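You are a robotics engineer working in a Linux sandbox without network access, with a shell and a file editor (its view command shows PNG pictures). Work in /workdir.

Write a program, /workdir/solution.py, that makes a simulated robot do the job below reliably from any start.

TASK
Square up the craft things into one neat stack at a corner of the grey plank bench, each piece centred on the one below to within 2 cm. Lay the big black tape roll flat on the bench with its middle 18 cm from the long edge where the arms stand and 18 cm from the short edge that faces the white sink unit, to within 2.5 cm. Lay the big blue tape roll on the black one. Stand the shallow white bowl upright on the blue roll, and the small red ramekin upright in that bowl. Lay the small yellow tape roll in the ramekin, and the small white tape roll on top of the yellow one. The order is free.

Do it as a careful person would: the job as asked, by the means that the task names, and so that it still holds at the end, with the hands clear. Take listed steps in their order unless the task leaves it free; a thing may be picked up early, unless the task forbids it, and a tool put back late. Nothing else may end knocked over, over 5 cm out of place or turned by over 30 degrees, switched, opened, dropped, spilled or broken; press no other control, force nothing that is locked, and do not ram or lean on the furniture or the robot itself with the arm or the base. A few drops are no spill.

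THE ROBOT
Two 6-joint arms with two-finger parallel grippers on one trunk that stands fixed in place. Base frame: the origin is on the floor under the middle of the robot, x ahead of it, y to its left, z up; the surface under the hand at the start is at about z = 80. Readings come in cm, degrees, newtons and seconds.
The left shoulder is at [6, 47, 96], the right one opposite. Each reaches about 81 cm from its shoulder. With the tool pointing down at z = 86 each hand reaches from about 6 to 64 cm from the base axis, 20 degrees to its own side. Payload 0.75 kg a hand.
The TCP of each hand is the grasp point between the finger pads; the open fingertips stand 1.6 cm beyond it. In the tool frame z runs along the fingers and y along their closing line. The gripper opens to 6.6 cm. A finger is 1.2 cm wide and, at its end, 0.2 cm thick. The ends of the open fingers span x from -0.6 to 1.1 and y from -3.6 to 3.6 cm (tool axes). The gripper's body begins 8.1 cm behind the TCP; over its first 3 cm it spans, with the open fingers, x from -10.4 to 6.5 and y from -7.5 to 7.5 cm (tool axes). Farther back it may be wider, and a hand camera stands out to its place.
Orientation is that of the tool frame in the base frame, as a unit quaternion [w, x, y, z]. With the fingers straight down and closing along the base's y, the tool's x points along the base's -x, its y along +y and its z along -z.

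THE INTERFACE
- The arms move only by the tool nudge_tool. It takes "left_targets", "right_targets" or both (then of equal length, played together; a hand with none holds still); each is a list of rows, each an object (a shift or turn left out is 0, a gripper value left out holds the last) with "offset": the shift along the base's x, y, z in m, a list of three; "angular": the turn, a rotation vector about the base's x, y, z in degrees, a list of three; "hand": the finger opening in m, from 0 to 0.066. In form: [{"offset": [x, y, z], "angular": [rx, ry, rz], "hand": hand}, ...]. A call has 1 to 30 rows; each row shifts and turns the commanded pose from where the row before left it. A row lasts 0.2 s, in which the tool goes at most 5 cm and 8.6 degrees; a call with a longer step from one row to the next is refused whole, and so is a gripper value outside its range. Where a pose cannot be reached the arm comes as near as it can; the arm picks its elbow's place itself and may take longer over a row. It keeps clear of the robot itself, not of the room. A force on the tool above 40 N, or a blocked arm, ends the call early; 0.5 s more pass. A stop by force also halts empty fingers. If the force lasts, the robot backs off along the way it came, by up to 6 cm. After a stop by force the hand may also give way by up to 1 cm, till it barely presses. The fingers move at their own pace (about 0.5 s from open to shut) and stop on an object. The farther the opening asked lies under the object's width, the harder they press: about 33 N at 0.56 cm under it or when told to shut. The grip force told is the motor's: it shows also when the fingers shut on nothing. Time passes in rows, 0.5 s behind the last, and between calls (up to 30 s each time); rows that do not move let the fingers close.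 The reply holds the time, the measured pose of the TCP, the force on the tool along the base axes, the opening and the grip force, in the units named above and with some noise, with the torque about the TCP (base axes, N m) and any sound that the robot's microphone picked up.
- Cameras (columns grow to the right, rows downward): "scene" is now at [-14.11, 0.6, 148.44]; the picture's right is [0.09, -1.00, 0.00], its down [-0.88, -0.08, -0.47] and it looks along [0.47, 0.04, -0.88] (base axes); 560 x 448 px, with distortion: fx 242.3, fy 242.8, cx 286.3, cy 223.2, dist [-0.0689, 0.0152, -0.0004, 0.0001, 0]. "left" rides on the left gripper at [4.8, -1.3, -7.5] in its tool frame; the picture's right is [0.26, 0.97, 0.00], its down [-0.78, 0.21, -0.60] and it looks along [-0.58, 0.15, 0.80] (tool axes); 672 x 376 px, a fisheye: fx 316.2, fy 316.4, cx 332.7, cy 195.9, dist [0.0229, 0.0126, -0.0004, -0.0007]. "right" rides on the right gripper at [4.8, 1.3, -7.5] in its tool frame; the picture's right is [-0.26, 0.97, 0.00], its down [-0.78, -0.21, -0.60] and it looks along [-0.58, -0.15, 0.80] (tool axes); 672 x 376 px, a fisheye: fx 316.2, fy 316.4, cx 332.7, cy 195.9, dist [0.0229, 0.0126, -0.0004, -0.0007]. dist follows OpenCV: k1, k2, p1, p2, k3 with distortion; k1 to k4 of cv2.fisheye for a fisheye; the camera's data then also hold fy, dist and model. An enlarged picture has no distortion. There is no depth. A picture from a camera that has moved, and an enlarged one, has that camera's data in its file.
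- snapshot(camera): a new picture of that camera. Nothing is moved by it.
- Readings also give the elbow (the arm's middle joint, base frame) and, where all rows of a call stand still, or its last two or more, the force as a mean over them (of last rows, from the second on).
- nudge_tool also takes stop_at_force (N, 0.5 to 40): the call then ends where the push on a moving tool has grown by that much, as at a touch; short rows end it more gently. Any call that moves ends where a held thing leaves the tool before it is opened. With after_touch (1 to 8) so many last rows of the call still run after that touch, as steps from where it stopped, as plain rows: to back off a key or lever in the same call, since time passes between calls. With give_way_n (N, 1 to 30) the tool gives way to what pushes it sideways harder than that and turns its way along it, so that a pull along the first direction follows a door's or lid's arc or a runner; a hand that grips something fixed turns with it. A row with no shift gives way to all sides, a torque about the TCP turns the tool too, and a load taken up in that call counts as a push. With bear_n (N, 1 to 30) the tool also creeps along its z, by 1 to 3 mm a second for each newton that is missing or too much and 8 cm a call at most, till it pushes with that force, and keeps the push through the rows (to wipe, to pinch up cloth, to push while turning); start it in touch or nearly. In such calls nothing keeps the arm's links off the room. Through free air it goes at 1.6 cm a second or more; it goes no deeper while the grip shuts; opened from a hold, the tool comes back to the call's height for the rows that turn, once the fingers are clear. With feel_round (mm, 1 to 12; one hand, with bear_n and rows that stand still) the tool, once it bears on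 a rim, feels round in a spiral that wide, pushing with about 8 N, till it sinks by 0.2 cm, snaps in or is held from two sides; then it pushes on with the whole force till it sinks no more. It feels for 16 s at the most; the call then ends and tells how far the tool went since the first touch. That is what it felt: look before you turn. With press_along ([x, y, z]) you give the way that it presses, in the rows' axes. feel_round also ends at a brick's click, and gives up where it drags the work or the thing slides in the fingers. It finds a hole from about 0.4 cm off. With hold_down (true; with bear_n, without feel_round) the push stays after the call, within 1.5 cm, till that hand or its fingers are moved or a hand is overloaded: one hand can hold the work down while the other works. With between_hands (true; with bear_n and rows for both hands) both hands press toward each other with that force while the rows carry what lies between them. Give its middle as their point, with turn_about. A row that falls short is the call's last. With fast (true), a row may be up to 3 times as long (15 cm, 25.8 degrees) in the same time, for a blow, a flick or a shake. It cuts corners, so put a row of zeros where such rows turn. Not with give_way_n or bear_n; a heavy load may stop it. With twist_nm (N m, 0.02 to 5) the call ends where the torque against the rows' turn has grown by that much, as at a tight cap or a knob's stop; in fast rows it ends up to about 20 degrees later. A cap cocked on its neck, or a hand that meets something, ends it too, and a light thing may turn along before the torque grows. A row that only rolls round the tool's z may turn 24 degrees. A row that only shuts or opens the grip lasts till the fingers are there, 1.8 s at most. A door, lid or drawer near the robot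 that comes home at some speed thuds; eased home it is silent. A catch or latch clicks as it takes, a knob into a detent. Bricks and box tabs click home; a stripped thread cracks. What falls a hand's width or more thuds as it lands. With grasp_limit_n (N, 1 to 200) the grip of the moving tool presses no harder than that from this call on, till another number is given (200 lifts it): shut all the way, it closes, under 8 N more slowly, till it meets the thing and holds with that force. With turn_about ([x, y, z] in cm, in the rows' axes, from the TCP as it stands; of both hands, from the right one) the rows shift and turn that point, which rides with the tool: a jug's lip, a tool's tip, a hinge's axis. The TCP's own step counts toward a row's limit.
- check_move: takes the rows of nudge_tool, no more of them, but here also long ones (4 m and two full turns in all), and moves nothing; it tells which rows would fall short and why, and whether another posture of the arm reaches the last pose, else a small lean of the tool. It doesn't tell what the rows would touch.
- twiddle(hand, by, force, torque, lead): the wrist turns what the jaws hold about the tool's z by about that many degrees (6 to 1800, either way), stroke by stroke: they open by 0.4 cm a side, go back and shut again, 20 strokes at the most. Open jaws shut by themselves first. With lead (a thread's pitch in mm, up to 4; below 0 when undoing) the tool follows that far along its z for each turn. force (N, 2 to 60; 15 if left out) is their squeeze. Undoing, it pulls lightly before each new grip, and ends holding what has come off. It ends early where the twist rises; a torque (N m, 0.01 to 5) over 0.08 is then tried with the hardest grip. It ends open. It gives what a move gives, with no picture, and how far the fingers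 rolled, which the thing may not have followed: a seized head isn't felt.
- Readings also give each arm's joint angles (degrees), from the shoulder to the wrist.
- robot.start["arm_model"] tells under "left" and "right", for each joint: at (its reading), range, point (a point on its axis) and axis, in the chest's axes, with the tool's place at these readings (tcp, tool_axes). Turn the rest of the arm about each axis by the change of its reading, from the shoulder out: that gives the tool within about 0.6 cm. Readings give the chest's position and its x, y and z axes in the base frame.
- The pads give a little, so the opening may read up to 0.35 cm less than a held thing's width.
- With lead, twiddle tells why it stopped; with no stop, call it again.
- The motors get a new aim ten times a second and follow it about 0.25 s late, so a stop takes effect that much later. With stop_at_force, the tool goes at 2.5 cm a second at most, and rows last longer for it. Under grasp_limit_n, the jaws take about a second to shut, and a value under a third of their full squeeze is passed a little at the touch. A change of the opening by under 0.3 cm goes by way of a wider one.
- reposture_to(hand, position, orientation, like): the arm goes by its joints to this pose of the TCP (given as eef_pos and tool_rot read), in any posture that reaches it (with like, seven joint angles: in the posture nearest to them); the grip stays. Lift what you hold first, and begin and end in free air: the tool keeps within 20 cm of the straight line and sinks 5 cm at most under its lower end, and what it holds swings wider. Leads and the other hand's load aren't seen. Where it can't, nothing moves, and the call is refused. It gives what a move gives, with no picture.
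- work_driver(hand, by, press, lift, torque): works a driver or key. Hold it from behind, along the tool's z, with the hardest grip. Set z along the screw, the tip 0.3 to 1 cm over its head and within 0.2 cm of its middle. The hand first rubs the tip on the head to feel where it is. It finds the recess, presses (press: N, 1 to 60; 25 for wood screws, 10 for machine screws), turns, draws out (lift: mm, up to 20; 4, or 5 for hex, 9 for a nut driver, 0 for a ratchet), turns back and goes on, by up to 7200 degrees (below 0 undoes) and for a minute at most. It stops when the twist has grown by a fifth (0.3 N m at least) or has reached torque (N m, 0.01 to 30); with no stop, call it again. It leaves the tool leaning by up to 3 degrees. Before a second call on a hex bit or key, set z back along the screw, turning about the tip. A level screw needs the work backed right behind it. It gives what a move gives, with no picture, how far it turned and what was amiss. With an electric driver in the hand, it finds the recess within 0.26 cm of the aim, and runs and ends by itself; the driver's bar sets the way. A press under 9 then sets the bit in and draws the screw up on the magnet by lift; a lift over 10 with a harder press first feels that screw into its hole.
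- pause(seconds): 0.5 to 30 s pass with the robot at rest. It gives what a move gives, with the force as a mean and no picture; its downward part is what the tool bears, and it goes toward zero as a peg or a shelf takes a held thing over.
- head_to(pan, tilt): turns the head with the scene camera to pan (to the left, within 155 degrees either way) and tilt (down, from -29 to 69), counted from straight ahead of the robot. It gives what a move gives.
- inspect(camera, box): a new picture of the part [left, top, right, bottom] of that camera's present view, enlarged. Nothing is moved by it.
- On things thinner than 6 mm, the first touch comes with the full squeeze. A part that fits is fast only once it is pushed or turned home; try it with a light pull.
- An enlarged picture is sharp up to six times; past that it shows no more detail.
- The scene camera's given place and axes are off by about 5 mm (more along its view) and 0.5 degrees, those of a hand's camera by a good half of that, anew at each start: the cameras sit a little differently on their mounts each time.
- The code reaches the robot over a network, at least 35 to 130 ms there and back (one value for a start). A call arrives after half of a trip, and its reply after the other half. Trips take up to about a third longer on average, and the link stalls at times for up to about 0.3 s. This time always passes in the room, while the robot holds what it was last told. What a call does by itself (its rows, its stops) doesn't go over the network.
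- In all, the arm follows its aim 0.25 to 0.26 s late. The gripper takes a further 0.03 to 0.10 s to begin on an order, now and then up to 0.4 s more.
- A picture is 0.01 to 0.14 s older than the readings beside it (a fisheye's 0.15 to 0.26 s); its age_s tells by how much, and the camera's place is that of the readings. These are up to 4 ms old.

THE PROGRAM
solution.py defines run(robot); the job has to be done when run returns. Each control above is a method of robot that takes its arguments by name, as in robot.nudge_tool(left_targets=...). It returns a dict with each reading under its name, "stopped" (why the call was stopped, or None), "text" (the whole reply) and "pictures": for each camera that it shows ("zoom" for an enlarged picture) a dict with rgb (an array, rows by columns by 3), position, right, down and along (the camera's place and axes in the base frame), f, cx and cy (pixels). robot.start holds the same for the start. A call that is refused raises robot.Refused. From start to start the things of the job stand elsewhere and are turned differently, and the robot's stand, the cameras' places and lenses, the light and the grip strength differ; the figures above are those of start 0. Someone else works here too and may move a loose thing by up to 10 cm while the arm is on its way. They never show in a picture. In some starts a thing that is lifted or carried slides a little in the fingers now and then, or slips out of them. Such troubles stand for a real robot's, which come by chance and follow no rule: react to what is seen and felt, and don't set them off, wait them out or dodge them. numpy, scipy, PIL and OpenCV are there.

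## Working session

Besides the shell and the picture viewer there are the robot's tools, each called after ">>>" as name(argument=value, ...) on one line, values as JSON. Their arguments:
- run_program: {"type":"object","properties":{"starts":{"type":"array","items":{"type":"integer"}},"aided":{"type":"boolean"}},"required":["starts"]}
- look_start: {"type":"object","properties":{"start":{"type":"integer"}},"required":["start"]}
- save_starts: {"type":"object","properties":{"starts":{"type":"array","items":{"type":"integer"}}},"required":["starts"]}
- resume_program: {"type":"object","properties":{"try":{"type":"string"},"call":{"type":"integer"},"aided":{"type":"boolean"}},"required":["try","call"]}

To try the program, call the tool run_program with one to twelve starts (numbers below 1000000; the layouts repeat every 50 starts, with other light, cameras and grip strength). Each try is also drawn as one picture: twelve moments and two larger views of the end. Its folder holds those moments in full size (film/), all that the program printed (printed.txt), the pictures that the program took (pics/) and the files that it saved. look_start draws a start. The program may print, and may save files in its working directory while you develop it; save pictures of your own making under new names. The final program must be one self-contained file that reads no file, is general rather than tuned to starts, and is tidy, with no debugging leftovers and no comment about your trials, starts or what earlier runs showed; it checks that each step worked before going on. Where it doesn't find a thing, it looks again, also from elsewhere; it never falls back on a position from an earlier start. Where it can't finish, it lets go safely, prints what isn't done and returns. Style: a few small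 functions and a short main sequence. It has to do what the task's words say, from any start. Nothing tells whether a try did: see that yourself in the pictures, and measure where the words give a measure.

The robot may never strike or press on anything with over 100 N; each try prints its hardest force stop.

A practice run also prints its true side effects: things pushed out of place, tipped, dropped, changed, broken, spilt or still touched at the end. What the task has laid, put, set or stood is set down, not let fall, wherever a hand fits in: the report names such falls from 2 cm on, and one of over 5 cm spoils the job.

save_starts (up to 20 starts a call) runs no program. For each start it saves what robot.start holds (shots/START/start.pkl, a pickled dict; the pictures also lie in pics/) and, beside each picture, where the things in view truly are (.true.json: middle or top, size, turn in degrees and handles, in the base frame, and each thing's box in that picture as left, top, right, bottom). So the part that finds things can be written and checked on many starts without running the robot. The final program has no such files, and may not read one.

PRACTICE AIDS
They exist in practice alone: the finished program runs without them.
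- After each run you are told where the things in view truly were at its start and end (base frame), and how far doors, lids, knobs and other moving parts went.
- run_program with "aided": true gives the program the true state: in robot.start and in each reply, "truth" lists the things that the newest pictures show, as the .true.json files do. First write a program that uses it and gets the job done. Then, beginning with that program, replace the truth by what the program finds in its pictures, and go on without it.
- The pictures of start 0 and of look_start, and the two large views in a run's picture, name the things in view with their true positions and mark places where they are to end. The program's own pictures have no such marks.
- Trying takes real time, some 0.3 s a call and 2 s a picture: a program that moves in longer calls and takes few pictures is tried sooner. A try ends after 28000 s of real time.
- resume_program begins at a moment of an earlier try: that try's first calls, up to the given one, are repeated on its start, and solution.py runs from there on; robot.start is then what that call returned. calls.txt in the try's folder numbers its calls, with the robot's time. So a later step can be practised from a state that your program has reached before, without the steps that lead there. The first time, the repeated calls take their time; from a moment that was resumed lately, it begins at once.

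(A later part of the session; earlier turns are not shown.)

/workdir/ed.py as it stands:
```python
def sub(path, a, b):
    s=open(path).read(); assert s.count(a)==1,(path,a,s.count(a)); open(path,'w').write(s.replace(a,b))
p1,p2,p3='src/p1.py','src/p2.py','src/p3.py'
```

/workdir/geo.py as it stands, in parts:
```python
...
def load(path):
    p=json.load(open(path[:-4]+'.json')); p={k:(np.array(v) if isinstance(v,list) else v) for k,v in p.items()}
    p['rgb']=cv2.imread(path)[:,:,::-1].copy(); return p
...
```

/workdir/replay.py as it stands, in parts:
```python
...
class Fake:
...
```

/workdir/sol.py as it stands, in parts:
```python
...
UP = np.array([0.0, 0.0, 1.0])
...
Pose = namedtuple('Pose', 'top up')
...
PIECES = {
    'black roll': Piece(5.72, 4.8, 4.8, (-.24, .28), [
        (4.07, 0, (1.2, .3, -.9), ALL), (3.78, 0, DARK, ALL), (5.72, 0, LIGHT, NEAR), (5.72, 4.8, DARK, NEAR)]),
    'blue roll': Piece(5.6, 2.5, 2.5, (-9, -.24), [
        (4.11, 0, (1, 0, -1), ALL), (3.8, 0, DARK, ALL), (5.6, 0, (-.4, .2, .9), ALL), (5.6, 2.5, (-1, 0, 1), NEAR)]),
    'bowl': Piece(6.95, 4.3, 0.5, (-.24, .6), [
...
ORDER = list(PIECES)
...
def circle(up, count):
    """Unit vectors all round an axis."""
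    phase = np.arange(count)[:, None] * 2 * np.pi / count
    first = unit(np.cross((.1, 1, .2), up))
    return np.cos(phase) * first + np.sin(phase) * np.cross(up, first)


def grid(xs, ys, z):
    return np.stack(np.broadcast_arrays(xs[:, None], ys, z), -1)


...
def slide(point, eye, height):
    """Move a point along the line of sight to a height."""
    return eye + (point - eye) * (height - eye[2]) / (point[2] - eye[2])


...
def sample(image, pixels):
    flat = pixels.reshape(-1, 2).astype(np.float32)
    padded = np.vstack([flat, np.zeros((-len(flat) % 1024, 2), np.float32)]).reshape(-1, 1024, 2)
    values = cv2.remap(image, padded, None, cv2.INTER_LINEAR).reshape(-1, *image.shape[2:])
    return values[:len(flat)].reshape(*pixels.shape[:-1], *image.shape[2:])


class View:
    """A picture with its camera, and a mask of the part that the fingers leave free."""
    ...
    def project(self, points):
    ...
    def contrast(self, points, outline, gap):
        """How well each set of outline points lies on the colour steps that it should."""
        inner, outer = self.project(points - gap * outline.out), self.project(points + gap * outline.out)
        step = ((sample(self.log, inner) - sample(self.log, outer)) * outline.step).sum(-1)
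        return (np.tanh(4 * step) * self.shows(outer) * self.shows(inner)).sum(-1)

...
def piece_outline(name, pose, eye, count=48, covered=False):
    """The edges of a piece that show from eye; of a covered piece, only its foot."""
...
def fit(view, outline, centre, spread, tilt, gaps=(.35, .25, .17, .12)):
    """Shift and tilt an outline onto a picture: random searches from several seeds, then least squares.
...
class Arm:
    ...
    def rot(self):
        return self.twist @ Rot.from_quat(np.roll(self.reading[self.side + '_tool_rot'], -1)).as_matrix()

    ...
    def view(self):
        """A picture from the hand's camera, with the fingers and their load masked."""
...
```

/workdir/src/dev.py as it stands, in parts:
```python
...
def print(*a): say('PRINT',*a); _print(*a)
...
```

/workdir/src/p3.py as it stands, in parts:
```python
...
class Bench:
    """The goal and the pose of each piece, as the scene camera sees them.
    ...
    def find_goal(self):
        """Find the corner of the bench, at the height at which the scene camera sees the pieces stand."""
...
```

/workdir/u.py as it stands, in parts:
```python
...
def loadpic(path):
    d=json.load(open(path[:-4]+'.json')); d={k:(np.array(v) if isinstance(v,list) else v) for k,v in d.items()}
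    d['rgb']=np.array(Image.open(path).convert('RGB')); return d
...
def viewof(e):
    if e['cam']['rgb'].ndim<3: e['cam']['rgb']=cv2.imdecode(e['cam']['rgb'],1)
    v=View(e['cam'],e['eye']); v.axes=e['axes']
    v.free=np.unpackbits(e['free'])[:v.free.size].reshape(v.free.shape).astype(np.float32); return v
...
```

>>> run_program(starts=[652445,662547,672604,682738,692820,702905,713028,723141,733209,743334,753417,763542])

```text
start 652445: the program ran to its end; ended at 309 s after 217 calls; force stops 0; side effects: none; picture: runs/035_start652445/film.png
truly, at the start (base frame, cm): duct tape middle [33.7, 4.7, 82.4], turned 76.0 degrees; bench top top [62.5, 47.0, 80.0], turned -90.0 degrees; masking tape middle [60.0, -24.9, 81.2], turned -15.0 degrees; shallow bowl middle [60.9, 14.4, 82.2], turned -11.0 degrees; ramekin middle [63.0, -7.2, 82.3], turned 53.0 degrees; dish top [60.9, 14.4, 80.5], turned -11.0 degrees; insulating tape middle [32.5, 25.5, 80.9], turned 24.0 degrees; ramekin top [63.0, -7.2, 80.8], turned 53.0 degrees; insulating tape middle [38.0, -30.3, 80.9], turned -83.0 degrees
truly, at the end (base frame, cm): duct tape middle [38.4, -14.9, 82.4], turned 59.0 degrees; bench top top [62.5, 47.0, 80.0], turned -90.0 degrees; masking tape middle [38.2, -14.9, 86.0], turned 23.0 degrees; shallow bowl middle [38.5, -15.0, 89.5], turned -6.0 degrees; ramekin middle [38.1, -15.0, 90.1], turned 98.0 degrees; dish top [38.5, -15.0, 87.8], turned -6.0 degrees; insulating tape middle [38.3, -14.8, 89.5], turned -55.0 degrees; ramekin top [38.1, -15.0, 88.6], turned 98.0 degrees; insulating tape middle [38.3, -15.0, 91.4], turned -77.0 degrees
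truly, parts that move: air pump dial turns from 0 (shut) to 90 (open) degrees: 0 at the start, 0 to 0 on the way, 0 at the end
Trying again: the bowl is not where it was.
The stack is done.

start 662547: the program ran to its end; ended at 280 s after 209 calls; force stops 0; side effects: none; picture: runs/035_start662547/film.png
truly, at the start (base frame, cm): duct tape middle [36.0, -11.0, 82.4], turned -90.0 degrees; masking tape middle [55.2, -35.8, 81.2], turned 18.0 degrees; shallow bowl middle [59.7, 9.6, 82.2], turned 69.0 degrees; ramekin middle [69.1, -14.7, 82.3], turned -70.0 degrees; dish top [59.7, 9.6, 80.5], turned 69.0 degrees; insulating tape middle [39.9, 0.9, 80.9], turned 105.0 degrees; ramekin top [69.1, -14.7, 80.8], turned -70.0 degrees; insulating tape middle [40.1, -39.8, 80.9], turned 94.0 degrees
truly, at the end (base frame, cm): duct tape middle [38.5, -25.2, 82.4], turned -107.0 degrees; bench top top [62.5, 37.0, 80.0], turned -90.0 degrees; masking tape middle [38.3, -25.1, 86.0], turned 18.0 degrees; shallow bowl middle [38.7, -25.2, 89.5], turned 123.0 degrees; ramekin middle [38.4, -24.9, 90.1], turned -32.0 degrees; dish top [38.7, -25.2, 87.8], turned 123.0 degrees; insulating tape middle [38.4, -24.8, 89.5], turned 85.0 degrees; ramekin top [38.4, -24.9, 88.6], turned -32.0 degrees; insulating tape middle [38.4, -24.7, 91.4], turned 162.0 degrees
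truly, parts that move: air pump dial turns from 0 (shut) to 90 (open) degrees: 0 at the start, 0 to 0 on the way, 0 at the end
The stack is done.

start 672604: the program ran to its end; ended at 251 s after 176 calls; force stops 0; side effects: none; picture: runs/035_start672604/film.png
truly, at the start (base frame, cm): duct tape middle [36.0, 14.0, 82.4], turned -90.0 degrees; bench top top [62.5, 62.0, 80.0], turned -90.0 degrees; masking tape middle [55.2, -10.3, 81.2], turned 88.0 degrees; shallow bowl middle [64.1, 24.3, 82.2], turned 53.0 degrees; ramekin middle [57.5, 4.6, 82.3], turned -112.0 degrees; dish top [64.1, 24.3, 80.5], turned 53.0 degrees; insulating tape middle [31.5, 30.4, 80.9], turned 9.0 degrees; ramekin top [57.5, 4.6, 80.8], turned -112.0 degrees; insulating tape middle [38.4, -14.4, 80.9], turned 161.0 degrees
truly, at the end (base frame, cm): duct tape middle [38.3, 0.0, 82.4], turned -99.0 degrees; bench top top [62.5, 62.0, 80.0], turned -90.0 degrees; masking tape middle [38.1, 0.0, 86.0], turned 124.0 degrees; shallow bowl middle [38.3, 0.0, 89.5], turned 0.0 degrees; ramekin middle [38.3, -0.2, 90.1], turned -158.0 degrees; dish top [38.3, 0.0, 87.8], turned 0.0 degrees; insulating tape middle [38.1, -0.1, 89.5], turned -14.0 degrees; ramekin top [38.3, -0.2, 88.6], turned -158.0 degrees; insulating tape middle [38.0, -0.2, 91.4], turned 172.0 degrees
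truly, parts that move: air pump dial turns from 0 (shut) to 90 (open) degrees: 0 at the start, 0 to 0 on the way, 0 at the end
The stack is done.

start 682738: the program ran to its end; ended at 290 s after 204 calls; force stops 0; side effects: none; picture: runs/035_start682738/film.png
truly, at the start (base frame, cm): duct tape middle [36.0, 4.0, 82.4], turned -90.0 degrees; bench top top [62.5, 52.0, 80.0], turned -90.0 degrees; masking tape middle [66.2, -22.2, 81.2], turned -145.0 degrees; shallow bowl middle [65.7, 16.3, 82.2], turned -174.0 degrees; ramekin middle [53.8, -7.1, 82.3], turned -72.0 degrees; dish top [65.7, 16.3, 80.5], turned -174.0 degrees; insulating tape middle [42.7, 24.7, 80.9], turned 122.0 degrees; ramekin top [53.8, -7.1, 80.8], turned -72.0 degrees; insulating tape middle [28.5, -25.1, 80.9], turned -18.0 degrees
truly, at the end (base frame, cm): duct tape middle [38.5, -9.9, 82.4], turned -69.0 degrees; bench top top [62.5, 52.0, 80.0], turned -90.0 degrees; masking tape middle [38.5, -9.8, 86.0], turned -91.0 degrees; shallow bowl middle [38.7, -9.8, 89.5], turned 149.0 degrees; ramekin middle [38.2, -9.6, 90.1], turned -48.0 degrees; dish top [38.7, -9.8, 87.8], turned 149.0 degrees; insulating tape middle [38.1, -9.2, 89.5], turned 24.0 degrees; ramekin top [38.2, -9.6, 88.6], turned -48.0 degrees; insulating tape middle [38.1, -9.5, 91.4], turned 19.0 degrees
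truly, parts that move: air pump dial turns from 0 (shut) to 90 (open) degrees: 0 at the start, 0 to 0 on the way, 0 at the end
The stack is done.

start 692820: the program ran to its end; ended at 285 s after 207 calls; force stops 0; side effects: none; picture: runs/035_start692820/film.png
truly, at the start (base frame, cm): duct tape middle [30.3, -3.0, 82.4], turned 170.0 degrees; bench top top [62.5, 52.0, 80.0], turned -90.0 degrees; masking tape middle [62.6, -18.5, 81.2], turned 91.0 degrees; shallow bowl middle [52.0, 15.3, 82.2], turned -12.0 degrees; ramekin middle [57.4, -3.4, 82.3], turned -134.0 degrees; dish top [52.0, 15.3, 80.5], turned -12.0 degrees; insulating tape middle [37.0, 24.0, 80.9], turned -118.0 degrees; ramekin top [57.4, -3.4, 80.8], turned -134.0 degrees; insulating tape middle [33.1, -23.6, 80.9], turned 12.0 degrees
truly, at the end (base frame, cm): duct tape middle [38.3, -9.8, 82.4], turned 156.0 degrees; bench top top [62.5, 52.0, 80.0], turned -90.0 degrees; masking tape middle [38.2, -9.5, 86.0], turned 142.0 degrees; shallow bowl middle [38.6, -9.7, 89.5], turned 7.0 degrees; ramekin middle [38.3, -9.6, 90.1], turned -91.0 degrees; dish top [38.6, -9.7, 87.8], turned 7.0 degrees; insulating tape middle [38.2, -9.3, 89.5], turned 163.0 degrees; ramekin top [38.3, -9.6, 88.6], turned -91.0 degrees; insulating tape middle [38.3, -9.2, 91.4], turned 34.0 degrees
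truly, parts that move: air pump dial turns from 0 (shut) to 90 (open) degrees: 0 at the start, 0 to 0 on the way, 0 at the end
The stack is done.

start 702905: the program ran to its end; ended at 352 s after 240 calls; force stops 0; side effects: none; picture: runs/035_start702905/film.png
truly, at the start (base frame, cm): duct tape middle [30.0, 10.0, 82.4], turned 61.0 degrees; bench top top [67.5, 57.0, 80.0], turned -90.0 degrees; masking tape middle [62.6, -18.6, 81.2], turned -88.0 degrees; shallow bowl middle [69.8, 17.7, 82.2], turned 3.0 degrees; ramekin middle [61.8, 2.8, 82.3], turned -1.0 degrees; dish top [69.8, 17.7, 80.5], turned 3.0 degrees; insulating tape middle [30.7, 32.2, 80.9], turned -52.0 degrees; ramekin top [61.8, 2.8, 80.8], turned -1.0 degrees; insulating tape middle [42.8, -18.5, 80.9], turned -176.0 degrees
truly, at the end (base frame, cm): duct tape middle [43.5, -5.0, 82.4], turned 75.0 degrees; bench top top [67.5, 57.0, 80.0], turned -90.0 degrees; masking tape middle [43.2, -4.8, 86.0], turned -36.0 degrees; shallow bowl middle [43.3, -4.9, 89.5], turned -56.0 degrees; ramekin middle [43.0, -4.7, 90.1], turned -52.0 degrees; dish top [43.3, -4.9, 87.8], turned -56.0 degrees; insulating tape middle [42.7, -4.4, 89.5], turned -167.0 degrees; ramekin top [43.0, -4.7, 88.6], turned -52.0 degrees; insulating tape middle [42.8, -4.7, 91.4], turned 153.0 degrees
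truly, parts that move: air pump dial turns from 0 (shut) to 90 (open) degrees: 0 at the start, 0 to 0 on the way, 0 at the end
Trying again: the ramekin is not where it was.
The stack is done.

start 713028: the program ran to its end; ended at 603 s after 289 calls; force stops 0; side effects: none; picture: runs/035_start713028/film.png
truly, at the start (base frame, cm): duct tape middle [34.7, -6.6, 82.4], turned 117.0 degrees; bench top top [62.5, 47.0, 80.0], turned -90.0 degrees; masking tape middle [55.5, -27.2, 81.2], turned 176.0 degrees; shallow bowl middle [55.8, 6.7, 82.2], turned -91.0 degrees; ramekin middle [62.8, -10.7, 82.3], turned -90.0 degrees; dish top [55.8, 6.7, 80.5], turned -91.0 degrees; insulating tape middle [36.9, 9.9, 80.9], turned -165.0 degrees; insulating tape middle [38.1, -28.5, 80.9], turned -180.0 degrees
truly, at the end (base frame, cm): duct tape middle [38.7, -15.3, 82.4], turned 106.0 degrees; bench top top [62.5, 47.0, 80.0], turned -90.0 degrees; masking tape middle [38.7, -15.4, 86.0], turned -160.0 degrees; shallow bowl middle [39.0, -15.6, 89.5], turned -86.0 degrees; ramekin middle [38.9, -15.3, 90.1], turned -48.0 degrees; dish top [39.0, -15.6, 87.8], turned -86.0 degrees; insulating tape middle [39.0, -15.2, 89.5], turned -173.0 degrees; ramekin top [38.9, -15.3, 88.6], turned -48.0 degrees; insulating tape middle [38.8, -15.0, 91.4], turned -174.0 degrees
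truly, parts that move: air pump dial turns from 0 (shut) to 90 (open) degrees: 0 at the start, 0 to 0 on the way, 0 at the end
Looking again: the yellow roll was not found.
Looking again: the yellow roll was not found.
Looking again: the yellow roll was not found.
The stack is done.

start 723141: the program ran to its end; ended at 290 s after 209 calls; force stops 0; side effects: none; picture: runs/035_start723141/film.png
truly, at the start (base frame, cm): duct tape middle [35.9, 18.4, 82.4], turned 0.0 degrees; bench top top [62.5, 62.0, 80.0], turned -90.0 degrees; masking tape middle [56.8, -11.1, 81.2], turned -82.0 degrees; shallow bowl middle [52.6, 34.5, 82.2], turned -35.0 degrees; ramekin middle [58.6, 3.4, 82.3], turned -177.0 degrees; dish top [52.6, 34.5, 80.5], turned -35.0 degrees; insulating tape middle [35.9, 36.2, 80.9], turned -84.0 degrees; ramekin top [58.6, 3.4, 80.8], turned -177.0 degrees; insulating tape middle [37.2, -13.9, 80.9], turned -48.0 degrees
truly, at the end (base frame, cm): duct tape middle [38.6, -0.2, 82.4], turned 2.0 degrees; bench top top [62.5, 62.0, 80.0], turned -90.0 degrees; masking tape middle [38.5, -0.4, 86.0], turned -31.0 degrees; shallow bowl middle [39.0, -0.6, 89.5], turned -44.0 degrees; ramekin middle [38.6, -0.5, 90.1], turned 132.0 degrees; dish top [39.0, -0.6, 87.8], turned -44.0 degrees; insulating tape middle [38.6, -0.2, 89.5], turned -118.0 degrees; ramekin top [38.6, -0.5, 88.6], turned 132.0 degrees; insulating tape middle [38.6, -0.3, 91.4], turned -66.0 degrees
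truly, parts that move: air pump dial turns from 0 (shut) to 90 (open) degrees: 0 at the start, 0 to 0 on the way, 0 at the end
The stack is done.

start 733209: the program ran to its end; ended at 335 s after 226 calls; force stops 0; side effects: none; picture: runs/035_start733209/film.png
truly, at the start (base frame, cm): duct tape middle [36.0, 4.0, 82.4], turned -90.0 degrees; bench top top [62.5, 52.0, 80.0], turned -90.0 degrees; masking tape middle [64.5, -18.4, 81.2], turned 128.0 degrees; shallow bowl middle [57.8, 18.8, 82.2], turned 97.0 degrees; ramekin middle [53.6, -0.1, 82.3], turned 61.0 degrees; dish top [57.8, 18.8, 80.5], turned 97.0 degrees; insulating tape middle [35.4, 30.5, 80.9], turned 116.0 degrees; ramekin top [53.6, -0.1, 80.8], turned 61.0 degrees; insulating tape middle [26.8, -22.7, 80.9], turned -23.0 degrees
truly, at the end (base frame, cm): duct tape middle [38.4, -10.0, 82.4], turned -91.0 degrees; bench top top [62.5, 52.0, 80.0], turned -90.0 degrees; masking tape middle [38.1, -10.0, 86.0], turned 177.0 degrees; shallow bowl middle [38.0, -9.9, 89.5], turned 109.0 degrees; ramekin middle [37.9, -9.4, 90.1], turned 80.0 degrees; dish top [38.0, -9.9, 87.8], turned 109.0 degrees; insulating tape middle [37.9, -9.2, 89.5], turned 19.0 degrees; ramekin top [37.9, -9.4, 88.6], turned 80.0 degrees; insulating tape middle [37.9, -9.2, 91.4], turned -68.0 degrees
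truly, parts that move: air pump dial turns from 0 (shut) to 90 (open) degrees: 0 at the start, 0 to 0 on the way, 0 at the end
Trying again: the black roll slipped out of the fingers.
The stack is done.

start 743334: the program ran to its end; ended at 301 s after 221 calls; force stops 0; side effects: none; picture: runs/035_start743334/film.png
truly, at the start (base frame, cm): duct tape middle [34.5, -1.6, 82.4], turned 10.0 degrees; bench top top [62.5, 47.0, 80.0], turned -90.0 degrees; masking tape middle [67.8, -24.7, 81.2], turned -75.0 degrees; shallow bowl middle [62.7, 4.5, 82.2], turned -3.0 degrees; ramekin middle [62.1, -9.8, 82.3], turned 179.0 degrees; dish top [62.7, 4.5, 80.5], turned -3.0 degrees; insulating tape middle [46.8, 14.4, 80.9], turned 4.0 degrees; ramekin top [62.1, -9.8, 80.8], turned 179.0 degrees; insulating tape middle [46.7, -28.1, 80.9], turned -85.0 degrees
truly, at the end (base frame, cm): duct tape middle [38.7, -15.3, 82.4], turned 9.0 degrees; bench top top [62.5, 47.0, 80.0], turned -90.0 degrees; masking tape middle [38.6, -15.2, 86.0], turned -21.0 degrees; shallow bowl middle [39.0, -15.5, 89.5], turned -30.0 degrees; ramekin middle [38.9, -15.4, 90.1], turned -140.0 degrees; dish top [39.0, -15.5, 87.8], turned -30.0 degrees; insulating tape middle [38.5, -15.3, 89.5], turned -58.0 degrees; ramekin top [38.9, -15.4, 88.6], turned -140.0 degrees; insulating tape middle [38.9, -15.4, 91.4], turned -23.0 degrees
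truly, parts that move: air pump dial turns from 0 (shut) to 90 (open) degrees: 0 at the start, 0 to 0 on the way, 0 at the end
Trying again: the black roll is not where it was.
The stack is done.

start 753417: the program ran to its end; ended at 328 s after 226 calls; force stops 0; side effects: none; picture: runs/035_start753417/film.png
truly, at the start (base frame, cm): duct tape middle [27.6, -1.0, 82.4], turned 102.0 degrees; bench top top [62.5, 47.0, 80.0], turned -90.0 degrees; masking tape middle [63.0, -27.7, 81.2], turned 106.0 degrees; shallow bowl middle [62.0, 7.8, 82.2], turned 86.0 degrees; ramekin middle [62.2, -11.6, 82.3], turned 62.0 degrees; dish top [62.0, 7.8, 80.5], turned 86.0 degrees; insulating tape middle [26.9, 16.1, 80.9], turned 151.0 degrees; ramekin top [62.2, -11.6, 80.8], turned 62.0 degrees; insulating tape middle [33.6, -27.1, 80.9], turned 160.0 degrees
truly, at the end (base frame, cm): duct tape middle [38.4, -15.3, 82.4], turned 82.0 degrees; bench top top [62.5, 47.0, 80.0], turned -90.0 degrees; masking tape middle [38.3, -15.2, 86.0], turned 147.0 degrees; shallow bowl middle [38.8, -15.6, 89.5], turned 70.0 degrees; ramekin middle [38.4, -15.5, 90.1], turned 107.0 degrees; dish top [38.8, -15.6, 87.8], turned 70.0 degrees; insulating tape middle [38.6, -15.3, 89.5], turned 156.0 degrees; ramekin top [38.4, -15.5, 88.6], turned 107.0 degrees; insulating tape middle [38.5, -15.4, 91.4], turned 165.0 degrees
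truly, parts that move: air pump dial turns from 0 (shut) to 90 (open) degrees: 0 at the start, 0 to 0 on the way, 0 at the end
The stack is done.

start 763542: the program ran to its end; ended at 350 s after 245 calls; force stops 1, the hardest at 40 N; side effects: none; picture: runs/035_start763542/film.png
truly, at the start (base frame, cm): duct tape middle [38.7, 5.1, 82.4], turned -179.0 degrees; bench top top [62.5, 57.0, 80.0], turned -90.0 degrees; masking tape middle [68.1, -13.0, 81.2], turned -46.0 degrees; shallow bowl middle [55.1, 22.4, 82.2], turned 122.0 degrees; ramekin middle [53.4, -2.3, 82.3], turned -28.0 degrees; dish top [55.1, 22.4, 80.5], turned 122.0 degrees; insulating tape middle [23.4, 25.6, 80.9], turned -10.0 degrees; ramekin top [53.4, -2.3, 80.8], turned -28.0 degrees; insulating tape middle [37.3, -18.4, 80.9], turned -63.0 degrees
truly, at the end (base frame, cm): duct tape middle [38.6, -4.7, 82.4], turned -152.0 degrees; bench top top [62.5, 57.0, 80.0], turned -90.0 degrees; masking tape middle [38.6, -4.5, 86.0], turned 8.0 degrees; shallow bowl middle [38.7, -4.6, 89.5], turned 120.0 degrees; ramekin middle [38.2, -4.4, 90.1], turned 16.0 degrees; dish top [38.7, -4.6, 87.8], turned 120.0 degrees; insulating tape middle [37.8, -4.4, 89.5], turned -96.0 degrees; ramekin top [38.2, -4.4, 88.6], turned 16.0 degrees; insulating tape middle [38.1, -4.4, 91.4], turned -85.0 degrees
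truly, parts that move: air pump dial turns from 0 (shut) to 90 (open) degrees: 0 at the start, 0 to 0 on the way, 0 at the end
The stack is done.
```

```bash
cd /workdir && grep -v nudge runs/035_start713028/calls.txt | awk '{printf "%s:%s:%s ", $1,$2,substr($4,1,4)}'; echo; python3 - <<'EOF'
import glob,json
from PIL import Image,ImageDraw
fs=sorted(glob.glob('runs/035_start713028/pics/*.png'))[3:]
print(len(fs))
W,H=180,135
n=len(fs); cols=10
im=Image.new('RGB',(W*cols,H*((n+cols-1)//cols)))
for k,f in enumerate(fs):
    a=Image.open(f).convert('RGB').resize((W,H)); ImageDraw.Draw(a).text((2,2),f.split('/')[-1][:5],fill=(255,255,0)); im.paste(a,(k%cols*W,k//cols*H))
im.save('m.png')
EOF
```

```text
5:12.1:head 6:12.1:snap 7:12.2:insp 8:12.6:insp 9:12.9:insp 10:14.1:insp 11:14.4:insp 12:15.2:insp 13:15.7:insp 16:24.9:snap 19:27.7:snap 28:39.0:insp 30:40.3:insp 35:48.5:insp 36:48.7:insp 37:49.0:insp 38:49.2:insp 39:49.4:insp 40:49.8:insp 43:55.8:snap 46:58.7:snap 55:71.1:insp 57:72.5:insp 63:81.7:insp 64:81.9:insp 65:82.2:insp 66:82.4:insp 67:82.6:insp 70:88.0:snap 73:90.6:snap 91:122.0:insp 92:122.3:insp 93:122.6:insp 94:122.8:insp 95:123.0:insp 98:129.8:snap 102:134.3:snap 113:148.8:insp 116:151.2:insp 121:161.4:insp 122:161.7:insp 123:162.0:insp 124:162.2:insp 127:169.5:snap 131:173.7:snap 143:189.1:insp 144:189.3:insp 146:190.6:insp 155:203.2:insp 156:203.4:insp 157:203.7:insp 158:204.2:insp 161:211.3:snap 165:215.1:snap 179:241.2:insp 180:241.5:insp 181:241.8:insp 182:242.2:insp 185:249.3:snap 189:253.1:snap 199:270.5:snap 200:270.8:insp 202:271.9:snap 207:281.2:insp 208:281.4:insp 209:282.0:insp 210:284.2:insp 212:303.0:snap 216:329.3:snap 220:354.6:snap 224:378.5:snap 227:395.6:insp 228:395.8:insp 229:396.0:insp 230:396.4:insp 231:398.5:insp 233:416.6:snap 237:443.2:snap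 240:463.7:insp 241:463.8:insp 242:464.0:insp 243:464.3:insp 244:466.3:insp 246:483.1:snap 250:509.4:snap 253:531.0:insp 254:531.2:insp 255:531.4:insp 256:531.7:insp 257:533.7:insp 259:552.1:snap 262:563.1:insp 265:569.8:snap 268:572.4:snap 277:589.2:snap 278:589.5:insp 283:593.4:snap 288:602.1:insp 289:602.7:insp 
98
```

View /workdir/m.png

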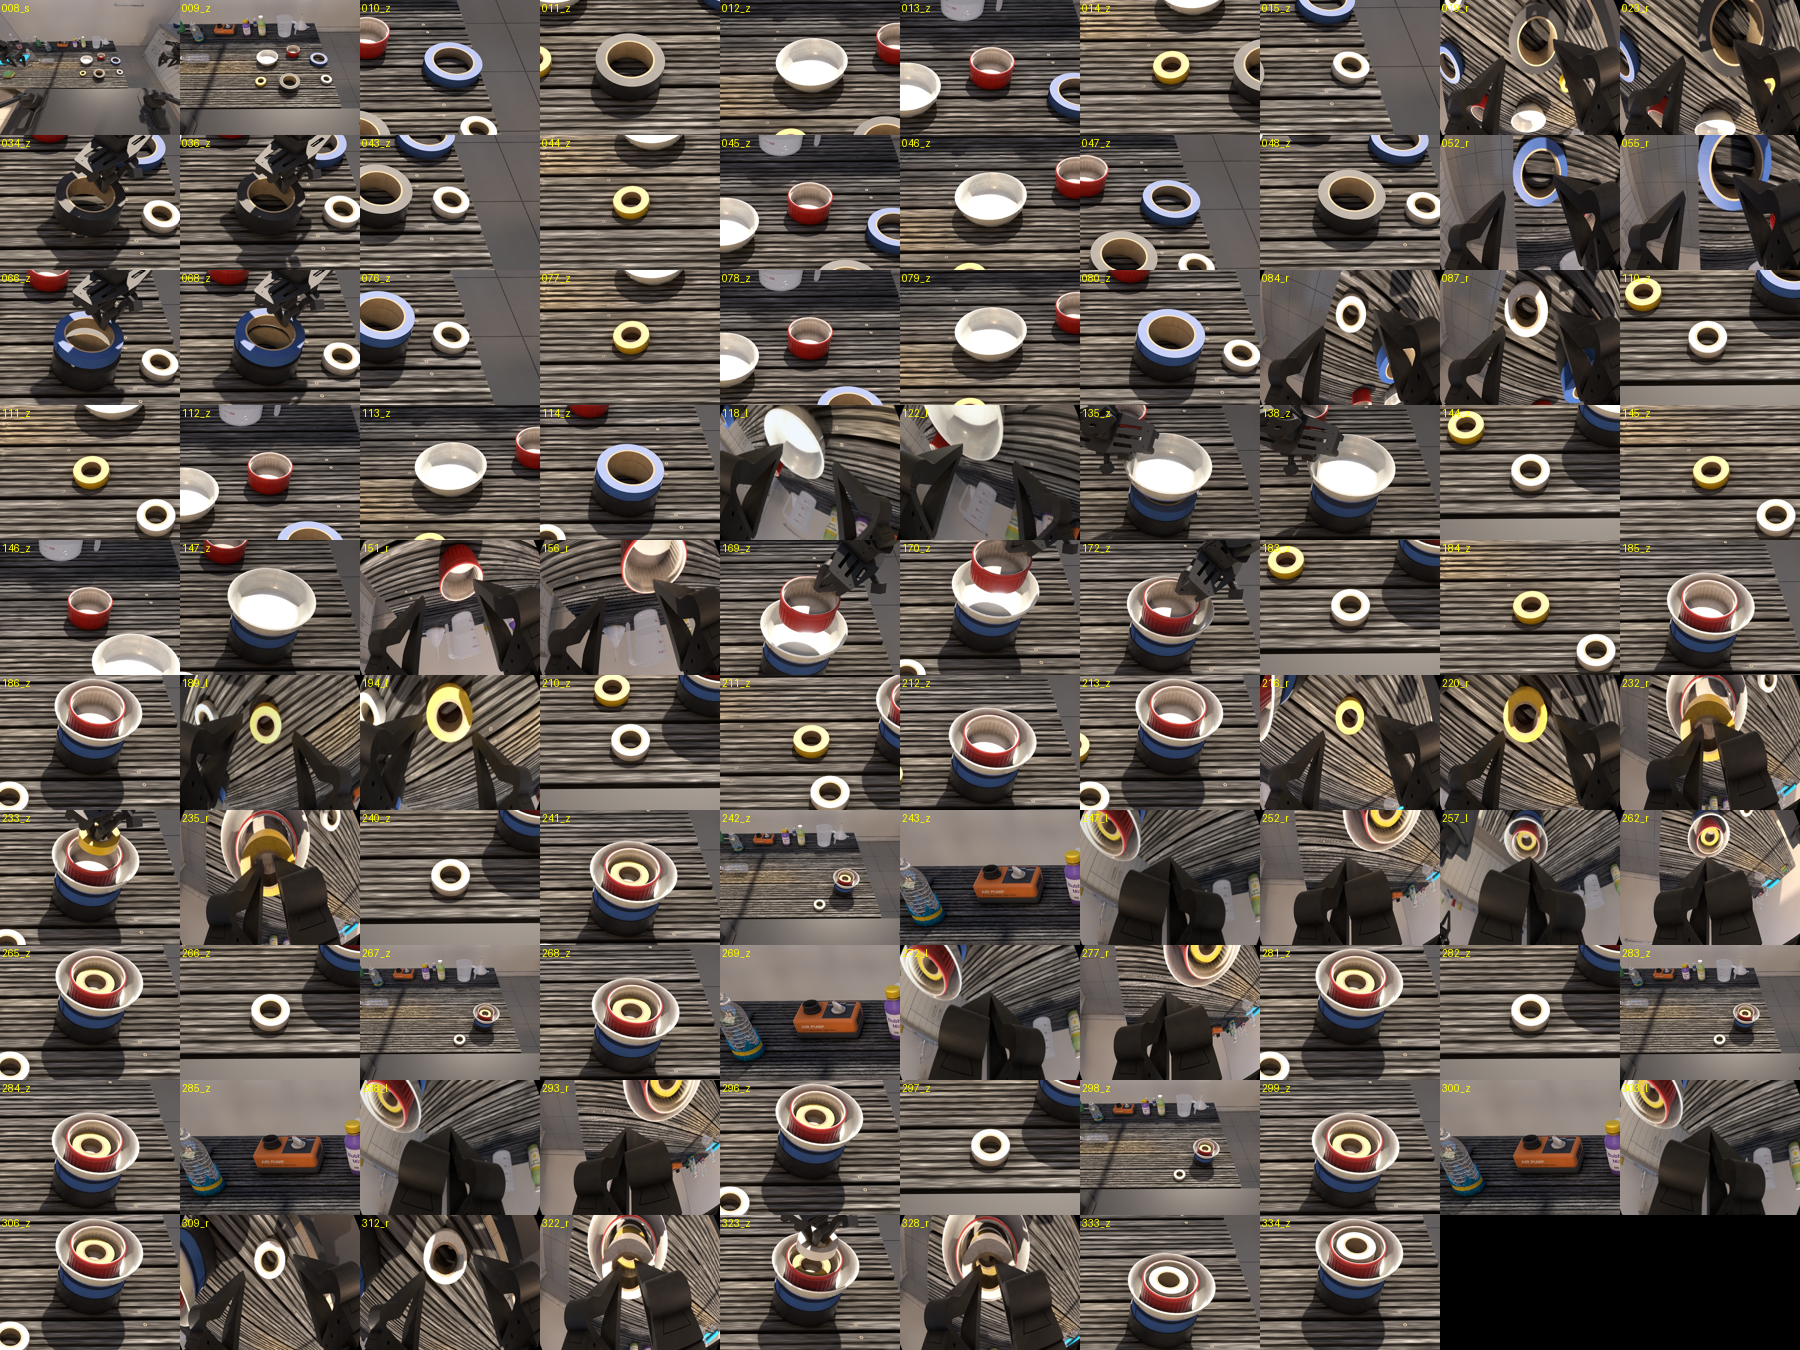

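```bash
cd /workdir && cat > t36.py <<'EOF'
from u import *
d='runs/035_start713028/pics/'
def tints(view,name,pose):
    piece, out = PIECES[name], circle(pose.up, 36)
    near = out[np.argsort(out @ (view.eye - pose.top))[-12:]]
    P=((piece.radius - .55) * out, piece.radius * near - .7 * pose.up)
    return np.array([np.median(sample(view.log, view.project(pose.top + points)) @ (0, 1, -1)) for points in P]),[np.median(sample(view.image,view.project(pose.top+p)),0) for p in P]
if __name__=='__main__':
    ims=[]
    for n,name,g in ((14,'yellow roll',(37.5,9.5,81.9)),(211,'yellow roll',None),(241,'yellow roll',(39.5,-15.5,90.4)),(268,'yellow roll',(39.5,-15.5,90.4)),(299,'yellow roll',(39.5,-15.5,90.4)),(240,'white roll',None),(333,'white roll',(39.5,-15.5,92.3))):
        p=loadpic(d+'%03d_zoom.png'%n); v=View(p,p['position'])
        if g is None:
            ray=v.axes.T@np.array([(280-p['cx'])/p['f'],(222-p['cy'])/p['f'],1]); g=slide(v.eye+ray,v.eye,81.9)
        G=Pose(np.array(g,float),UP); top,rot,m,s=fit(v,piece_outline(name,G,v.eye),G.top,(2,2,1.5),8)
        print(n,name,top,'match %.2f'%m,tints(v,name,Pose(top,rot@UP)))
EOF
python3 t36.py
```

```text
14 yellow roll [36.75  9.4  81.34] match 0.91 (array([0.3 , 1.46]), [array([254.7 , 254.77, 185.59], dtype=float32), array([143.84, 100.99,  14.07], dtype=float32)])
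211 yellow roll [38.38  1.41 81.41] match 0.82 (array([0.23, 1.54]), [array([254.83, 254.72, 199.76], dtype=float32), array([143.12, 100.97,  12.44], dtype=float32)])
241 yellow roll [ 38.95 -15.53  90.01] match 0.78 (array([0.25, 0.09]), [array([254.68, 254.65, 195.04], dtype=float32), array([124.3 ,  38.69,  35.02], dtype=float32)])
268 yellow roll [ 39.04 -15.56  90.12] match 0.57 (array([0.26, 0.13]), [array([254.76, 254.68, 194.7 ], dtype=float32), array([151.41,  41.88,  35.7 ], dtype=float32)])
299 yellow roll [ 38.97 -15.54  90.02] match 0.78 (array([0.25, 0.07]), [array([254.57, 254.59, 195.28], dtype=float32), array([126.02,  38.68,  34.53], dtype=float32)])
240 white roll [27.24 -1.67 81.41] match 0.99 (array([-0.  ,  0.16]), [array([254.86, 254.78, 254.79], dtype=float32), array([137.79, 115.41,  94.58], dtype=float32)])
333 white roll [ 38.77 -15.38  91.92] match 0.99 (array([0.  , 0.15]), [array([254.79, 254.79, 254.77], dtype=float32), array([98.  , 77.46, 64.59], dtype=float32)])
```

```bash
cd /workdir && cat > t37.py <<'EOF'
"""Top and side colours of both small rolls in every zoom picture whose middle shows one."""
from u import *
from multiprocessing import Pool
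def rings(view,pose):
    out=circle(pose.up,36); near=out[np.argsort(out@(view.eye-pose.top))[-12:]]
    return [sample(view.image,view.project(pose.top+p)) for p in (2.55*out,3.1*near-.7*pose.up)]
def one(d):
    res=[]
    if os.path.exists(d+'/log.pkl'):
        for k,e in enumerate(pickle.load(open(d+'/log.pkl','rb'))):
            n=list(e['guesses'])[-1]
            if n in('yellow roll','white roll') and e['ok'] and e['stage']=='survey' and not e['cam'].get('model') and tuple(e['spread'])==(2,2,1.5):
                v=viewof(e); p=Pose(e['fit'][0],e['fit'][1]@e['guesses'][n][1]); res.append((d[5:],k,n,p.top,*rings(v,p)))
    else:
        fs=sorted(glob.glob(d+'/pics/*_zoom.png'))
        for f in fs[:14]+fs[-9:]:
            p=loadpic(f); v=View(p,p['position'])
            if p['f']<1200: continue
            ray=v.axes.T@np.array([(280-p['cx'])/p['f'],(222-p['cy'])/p['f'],1])
            for z in ((81.9,) if f in fs[:14] else (81.9,90.4,92.3)):
                G=Pose(slide(v.eye+ray,v.eye,z-.95)+.95*UP,UP)
                best=None
                for n in('yellow roll','white roll'):
                    top,rot,m,s=fit(v,piece_outline(n,G,v.eye),G.top,(1.2,1.2,1.2),4)
                    if m>.75 and abs(top-G.top).max()<1.3: best=Pose(top,rot@UP)
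                if best: res.append((d[5:],f[-12:-9],'?',best.top,*rings(v,best))); break
    return res
ds=[d for d in sorted(glob.glob('runs/0[23][0-9]_*')) if d[5:8] not in('020','022','029','031')]
R=sum(Pool(2).map(one,ds),[]); pickle.dump(R,open('tints.pkl','wb')); print(len(ds),len(R))
EOF
time timeout 570 python3 t37.py
```

```text
real	9m30.014s
user	0m0.469s
sys	0m0.125s
```

```bash
cd /workdir && pkill -f t37.py; python3 - <<'EOF'
from ed import *
sub('t37.py',"""                G=Pose(slide(v.eye+ray,v.eye,z-.95)+.95*UP,UP)
                best=None
                for n in('yellow roll','white roll'):
""","""                G=Pose(slide(v.eye+ray,v.eye,z-.95)+.95*UP,UP)
                best=None
                o=piece_outline('white roll',G,v.eye,20); sh=grid(np.arange(-1.2,1.3,.15),np.arange(-1.2,1.3,.15),0).reshape(-1,1,3)
                for n in('yellow roll','white roll'):
                    o=piece_outline(n,G,v.eye,20)
                    if best or v.contrast(o.points+sh,o,.2).max()/len(o.points)<.35: continue
""")
sub('t37.py',"R=sum(Pool(2).map(one,ds),[])","cv2.setNumThreads(0); R=[]\nfor d in ds: R+=one(d); print(d,len(R),flush=True)\n0")
EOF
(OMP_NUM_THREADS=1 python3 t37.py > t37.out 2>&1 &); sleep 240; tail -2 t37.out; ls -d runs/0[23][0-9]_* | wc -l
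```

```text
runs/033_start581722 925
runs/033_start591823 932
120
```

```bash
cd /workdir && sleep 75; tail -1 t37.out; cat > t38.py <<'EOF'
from u import *
import matplotlib; matplotlib.use('Agg'); import matplotlib.pyplot as plt
R=pickle.load(open('tints.pkl','rb'))
def tint(px): return np.log(px[:,1]+12)-np.log(px[:,2]+12)
fig,ax=plt.subplots(1,2,figsize=(15,7))
for r in R:
    t,s=np.median(tint(r[4])),np.median(tint(r[5])); g=np.median(r[4][:,1]); high=r[3][2]>86
    col={'yellow roll':'orange','white roll':'blue','?':'k'}[r[2]]
    ax[0].plot(g,t,'x' if high else '.',c=col); ax[1].plot(s,t,'x' if high else '.',c=col)
ax[0].set_xlabel('top green');ax[0].set_ylabel('top tint');ax[1].set_xlabel('side tint'); [a.grid() for a in ax]
plt.tight_layout(); plt.savefig('m.png',dpi=90)
for r in sorted(R,key=lambda r:np.median(tint(r[4]))):
    t=np.median(tint(r[4]))
    if .1<t<.4: print(r[0],r[1],r[2],'z%.0f'%r[3][2],'top %.2f side %.2f'%(t,np.median(tint(r[5]))),np.median(r[4],0).round())
EOF
python3 t38.py | awk '!seen[$1 $(NF-5)]++' | cut -c1-110 | head -50
```

```text
runs/035_start743334 1056Traceback (most recent call last):
  File "/workdir/t38.py", line 2, in <module>
    import matplotlib; matplotlib.use('Agg'); import matplotlib.pyplot as plt
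    ^^^^^^^^^^^^^^^^^
ModuleNotFoundError: No module named 'matplotlib'
```

View /workdir/m.png

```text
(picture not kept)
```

```bash
cd /workdir && sleep 10; tail -1 t37.out; cat > t38.py <<'EOF'
from u import *
R=pickle.load(open('tints.pkl','rb'))
def tint(px): return np.log(px[:,1]+12)-np.log(px[:,2]+12)
T=np.array([(np.median(tint(r[4])),np.median(tint(r[5])),np.median(r[4][:,1]),r[3][2]>86) for r in R])
bins=[-1,-.1,-.05,0,.04,.08,.12,.16,.2,.24,.28,.35,.45,.6,.8,3]
print('bins',bins)
for lab,m in(('bench, side not yellow',(T[:,3]==0)&(T[:,1]<.5)),('bench, side yellow',(T[:,3]==0)&(T[:,1]>=.5)),('stack',T[:,3]==1)):
    for cl in (0,1): print(lab,'clipped' if cl else 'unclipped',np.histogram(T[m&((T[:,2]>245)==cl),0],bins)[0])
print('side tints on the bench',np.histogram(T[T[:,3]==0,1],bins)[0])
m=(T[:,3]==1)&(T[:,0]<.2); print('side tints of white on the stack',np.histogram(T[m,1],bins)[0])
seen=set()
for r,t in sorted(zip(R,T),key=lambda x:x[1][0]):
    key=(r[0],t[3],t[1]>.5)
    if (.085<t[0]<.42 or (t[0]<.2 and .24<t[1])) and key not in seen: seen.add(key); print(r[0],r[1],r[2],'z%.0f'%r[3][2],'top %.2f side %.2f'%tuple(t[:2]),np.median(r[4],0).round())
EOF
python3 t38.py | cut -c1-130 | head -60
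```

```text
105 1070
bins [-1, -0.1, -0.05, 0, 0.04, 0.08, 0.12, 0.16, 0.2, 0.24, 0.28, 0.35, 0.45, 0.6, 0.8, 3]
bench, side not yellow unclipped [  0  18 101  95  68   0   0   0   0   0   0   0   0   0   0]
bench, side not yellow clipped [  0   0  32 141  16   3   0   0   0   0   0   0   0   0   0]
bench, side yellow unclipped [  0   0   0   0   0   0   0   0   0   0   2  16  76 193  41]
bench, side yellow clipped [ 0  0  0  0  0  0  0  0  2  0  4 16 21 12  0]
stack unclipped [ 0  3 26 21  9  0  0  0  0  1  6 12 36 49  3]
stack clipped [ 0  0 14 29  1  1  0  0  0  1  0  0  1  0  0]
side tints on the bench [  0   5  17  65 125 122 109  30   1   0   0   0   0  13 370]
side tints of white on the stack [ 0  0  0  3 15 37 34 13  2  0  0  0  0  0  0]
035_start763542 047 ? z82 top 0.09 side 0.17 [253. 248. 226.]
032_start430203 030 ? z82 top 0.24 side 1.22 [255. 255. 198.]
035_start713028 299 ? z90 top 0.25 side 0.07 [255. 255. 195.]
032_start440304 179 ? z91 top 0.26 side 0.02 [238. 234. 180.]
035_start713028 044 ? z81 top 0.30 side 1.46 [255. 255. 186.]
028_start2032 259 ? z90 top 0.31 side 0.02 [250. 239. 171.]
033_start571621 214 ? z91 top 0.32 side 0.04 [254. 243. 175.]
028_start2032 229 ? z81 top 0.32 side 1.27 [250. 246. 176.]
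030_start789029 235 ? z91 top 0.32 side -0.05 [241. 230. 164.]
032_start440304 045 ? z82 top 0.34 side 1.34 [238. 240. 168.]
026_start315 78 yellow roll z82 top 0.34 side 1.15 [248. 246. 171.]
030_start345611 212 ? z91 top 0.35 side 0.02 [238. 230. 158.]
033_start591823 234 ? z91 top 0.35 side -0.03 [255. 240. 165.]
030_start223446 209 ? z91 top 0.35 side -0.02 [254. 238. 164.]
026_start318 68 yellow roll z82 top 0.35 side 1.26 [235. 237. 163.]
028_start8039 212 ? z90 top 0.36 side -0.05 [245. 230. 158.]
033_start642330 242 ? z91 top 0.38 side 0.04 [254. 233. 155.]
021_start238 29 yellow roll z82 top 0.39 side 1.09 [254. 250. 165.]
032_start430203 233 ? z90 top 0.40 side -0.03 [254. 241. 157.]
030_start789029 014 ? z82 top 0.40 side 1.14 [241. 236. 154.]
033_start531216 217 ? z90 top 0.40 side 0.07 [231. 209. 137.]
026_start347 28 yellow roll z82 top 0.40 side 1.43 [255. 255. 166.]
033_start571621 045 ? z82 top 0.41 side 1.42 [255. 254. 165.]
035_start662547 014 ? z83 top 0.41 side 1.33 [255. 255. 166.]
026_start318 79 yellow roll z90 top 0.41 side 0.02 [232. 219. 142.]
033_start601925 245 ? z90 top 0.41 side -0.11 [238. 238. 154.]
027_start371 81 yellow roll z90 top 0.41 side -0.01 [249. 226. 146.]
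032_start511014 244 ? z82 top 0.42 side 1.08 [225. 215. 138.]
```

```bash
cd /workdir && cat > t39.py <<'EOF'
from u import *
import io,contextlib,replay
cv2.setNumThreads(0)
def tints(view,name,pose):
    piece, out = PIECES[name], circle(pose.up, 36)
    near = out[np.argsort(out @ (view.eye - pose.top))[-12:]]
    return [np.median(sample(view.log, view.project(pose.top + points)) @ (0, 1, -1)) for points in ((piece.radius - .55) * out, piece.radius * near - .7 * pose.up)]
R=[]; _hc=sol.has_colour
for d in sorted(glob.glob('runs/0[23][0-9]_*')):
    if d[5:8] in('022','029','031'): continue
    if os.path.exists(d+'/log.pkl'):
        for k,e in enumerate(pickle.load(open(d+'/log.pkl','rb'))):
            n=list(e['guesses'])[-1]
            if e['ok'] and not e.get('covered') and (e['stage']=='survey' or not e['cam'].get('model')):
                v=viewof(e); p=Pose(e['fit'][0],e['fit'][1]@e['guesses'][n][1]); R.append((d[5:],n,e['stage']+('' if e['share']==.5 else '-search'),p.top,*tints(v,n,p),_hc(v,n,p)))
    else:
        def hc(v,n,p):
            ok=_hc(v,n,p); R.append((d[5:],n,'survey-search',p.top,*tints(v,n,p),ok)); return ok
        sol.has_colour=hc
        try:
            with contextlib.redirect_stdout(io.StringIO()): Bench(replay.Fake(d[5:]),[]).find_goal()
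        except Exception as x: print(d,repr(x))
pickle.dump(R,open('tints2.pkl','wb'))
EOF
time OMP_NUM_THREADS=1 timeout 570 python3 t39.py; cat > t40.py <<'EOF'
from u import *
R=pickle.load(open('tints2.pkl','rb'))
for n in ORDER:
    for ok in (True,False):
        for st in ('survey','survey-search','place','place-search'):
            T=np.array([r[4:6] for r in R if r[1]==n and r[6]==ok and r[2]==st])
            if len(T): print('%-12s %-5s %-14s %4d'%(n,ok,st,len(T)),'top',np.percentile(T[:,0],[0,2,50,98,100]),'side',np.percentile(T[:,1],[0,2,50,98,100]))
EOF
python3 t40.py
```

```text
black roll   True  survey           71 top [-0.08 -0.05  0.03  0.1   0.11] side [-0.1  -0.02  0.02  0.06  0.09]
black roll   True  survey-search   175 top [-0.07 -0.05  0.03  0.11  0.14] side [-0.09 -0.05  0.02  0.1   0.13]
black roll   True  place           112 top [-0.12 -0.11 -0.    0.09  0.1 ] side [-0.11 -0.05  0.02  0.08  0.08]
black roll   False survey-search   101 top [-0.58 -0.51 -0.35 -0.21 -0.17] side [-0.53 -0.52 -0.45 -0.38 -0.37]
blue roll    True  survey          156 top [-0.63 -0.49 -0.35 -0.19 -0.18] side [-0.54 -0.53 -0.44 -0.38 -0.37]
blue roll    True  survey-search   176 top [-0.65 -0.61 -0.35 -0.2  -0.16] side [-0.55 -0.54 -0.45 -0.38  0.  ]
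blue roll    True  place           116 top [-0.54 -0.51 -0.36 -0.18 -0.18] side [-0.55 -0.52 -0.43 -0.38 -0.37]
blue roll    False survey-search    13 top [0. 0. 0. 0. 0.] side [0. 0. 0. 0. 0.]
bowl         True  survey          444 top [-0.09 -0.07  0.02  0.08  0.1 ] side [-0.02  0.01  0.1   0.17  0.22]
bowl         True  survey-search   179 top [-0.11 -0.08  0.02  0.08  0.12] side [-0.01  0.01  0.09  0.19  0.21]
bowl         True  place           118 top [-0.08 -0.04  0.03  0.09  0.09] side [0.   0.02 0.1  0.17 0.24]
ramekin      True  survey          442 top [-0.06 -0.03  0.06  0.17  0.23] side [-0.17 -0.06  0.05  0.16  0.18]
ramekin      True  survey-search   181 top [-0.06 -0.05  0.05  0.13  0.17] side [-0.04 -0.02  0.09  0.17  0.21]
ramekin      True  place           116 top [-0.06 -0.04  0.04  0.11  0.14] side [-0.1  -0.05  0.05  0.17  0.19]
ramekin      True  place-search      1 top [0.02 0.02 0.02 0.02 0.02] side [0.04 0.04 0.04 0.04 0.04]
yellow roll  True  survey          388 top [0.34 0.37 0.63 0.87 0.91] side [-0.09 -0.05  1.11  1.43  1.63]
yellow roll  True  survey-search   179 top [0.24 0.34 0.63 0.87 0.91] side [-0.36  0.71  1.14  1.46  1.53]
yellow roll  False survey-search     6 top [-0.02 -0.01  0.01  0.01  0.01] side [0.03 0.03 0.05 0.06 0.06]
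white roll   True  survey          428 top [-0.09 -0.07  0.01  0.07  0.08] side [-0.06 -0.03  0.09  0.18  0.2 ]
white roll   True  survey-search   195 top [-0.08 -0.05  0.    0.07  0.09] side [-0.11 -0.09  0.08  0.16  0.17]
real	3m7.356s
user	2m57.997s
sys	0m8.332s
```

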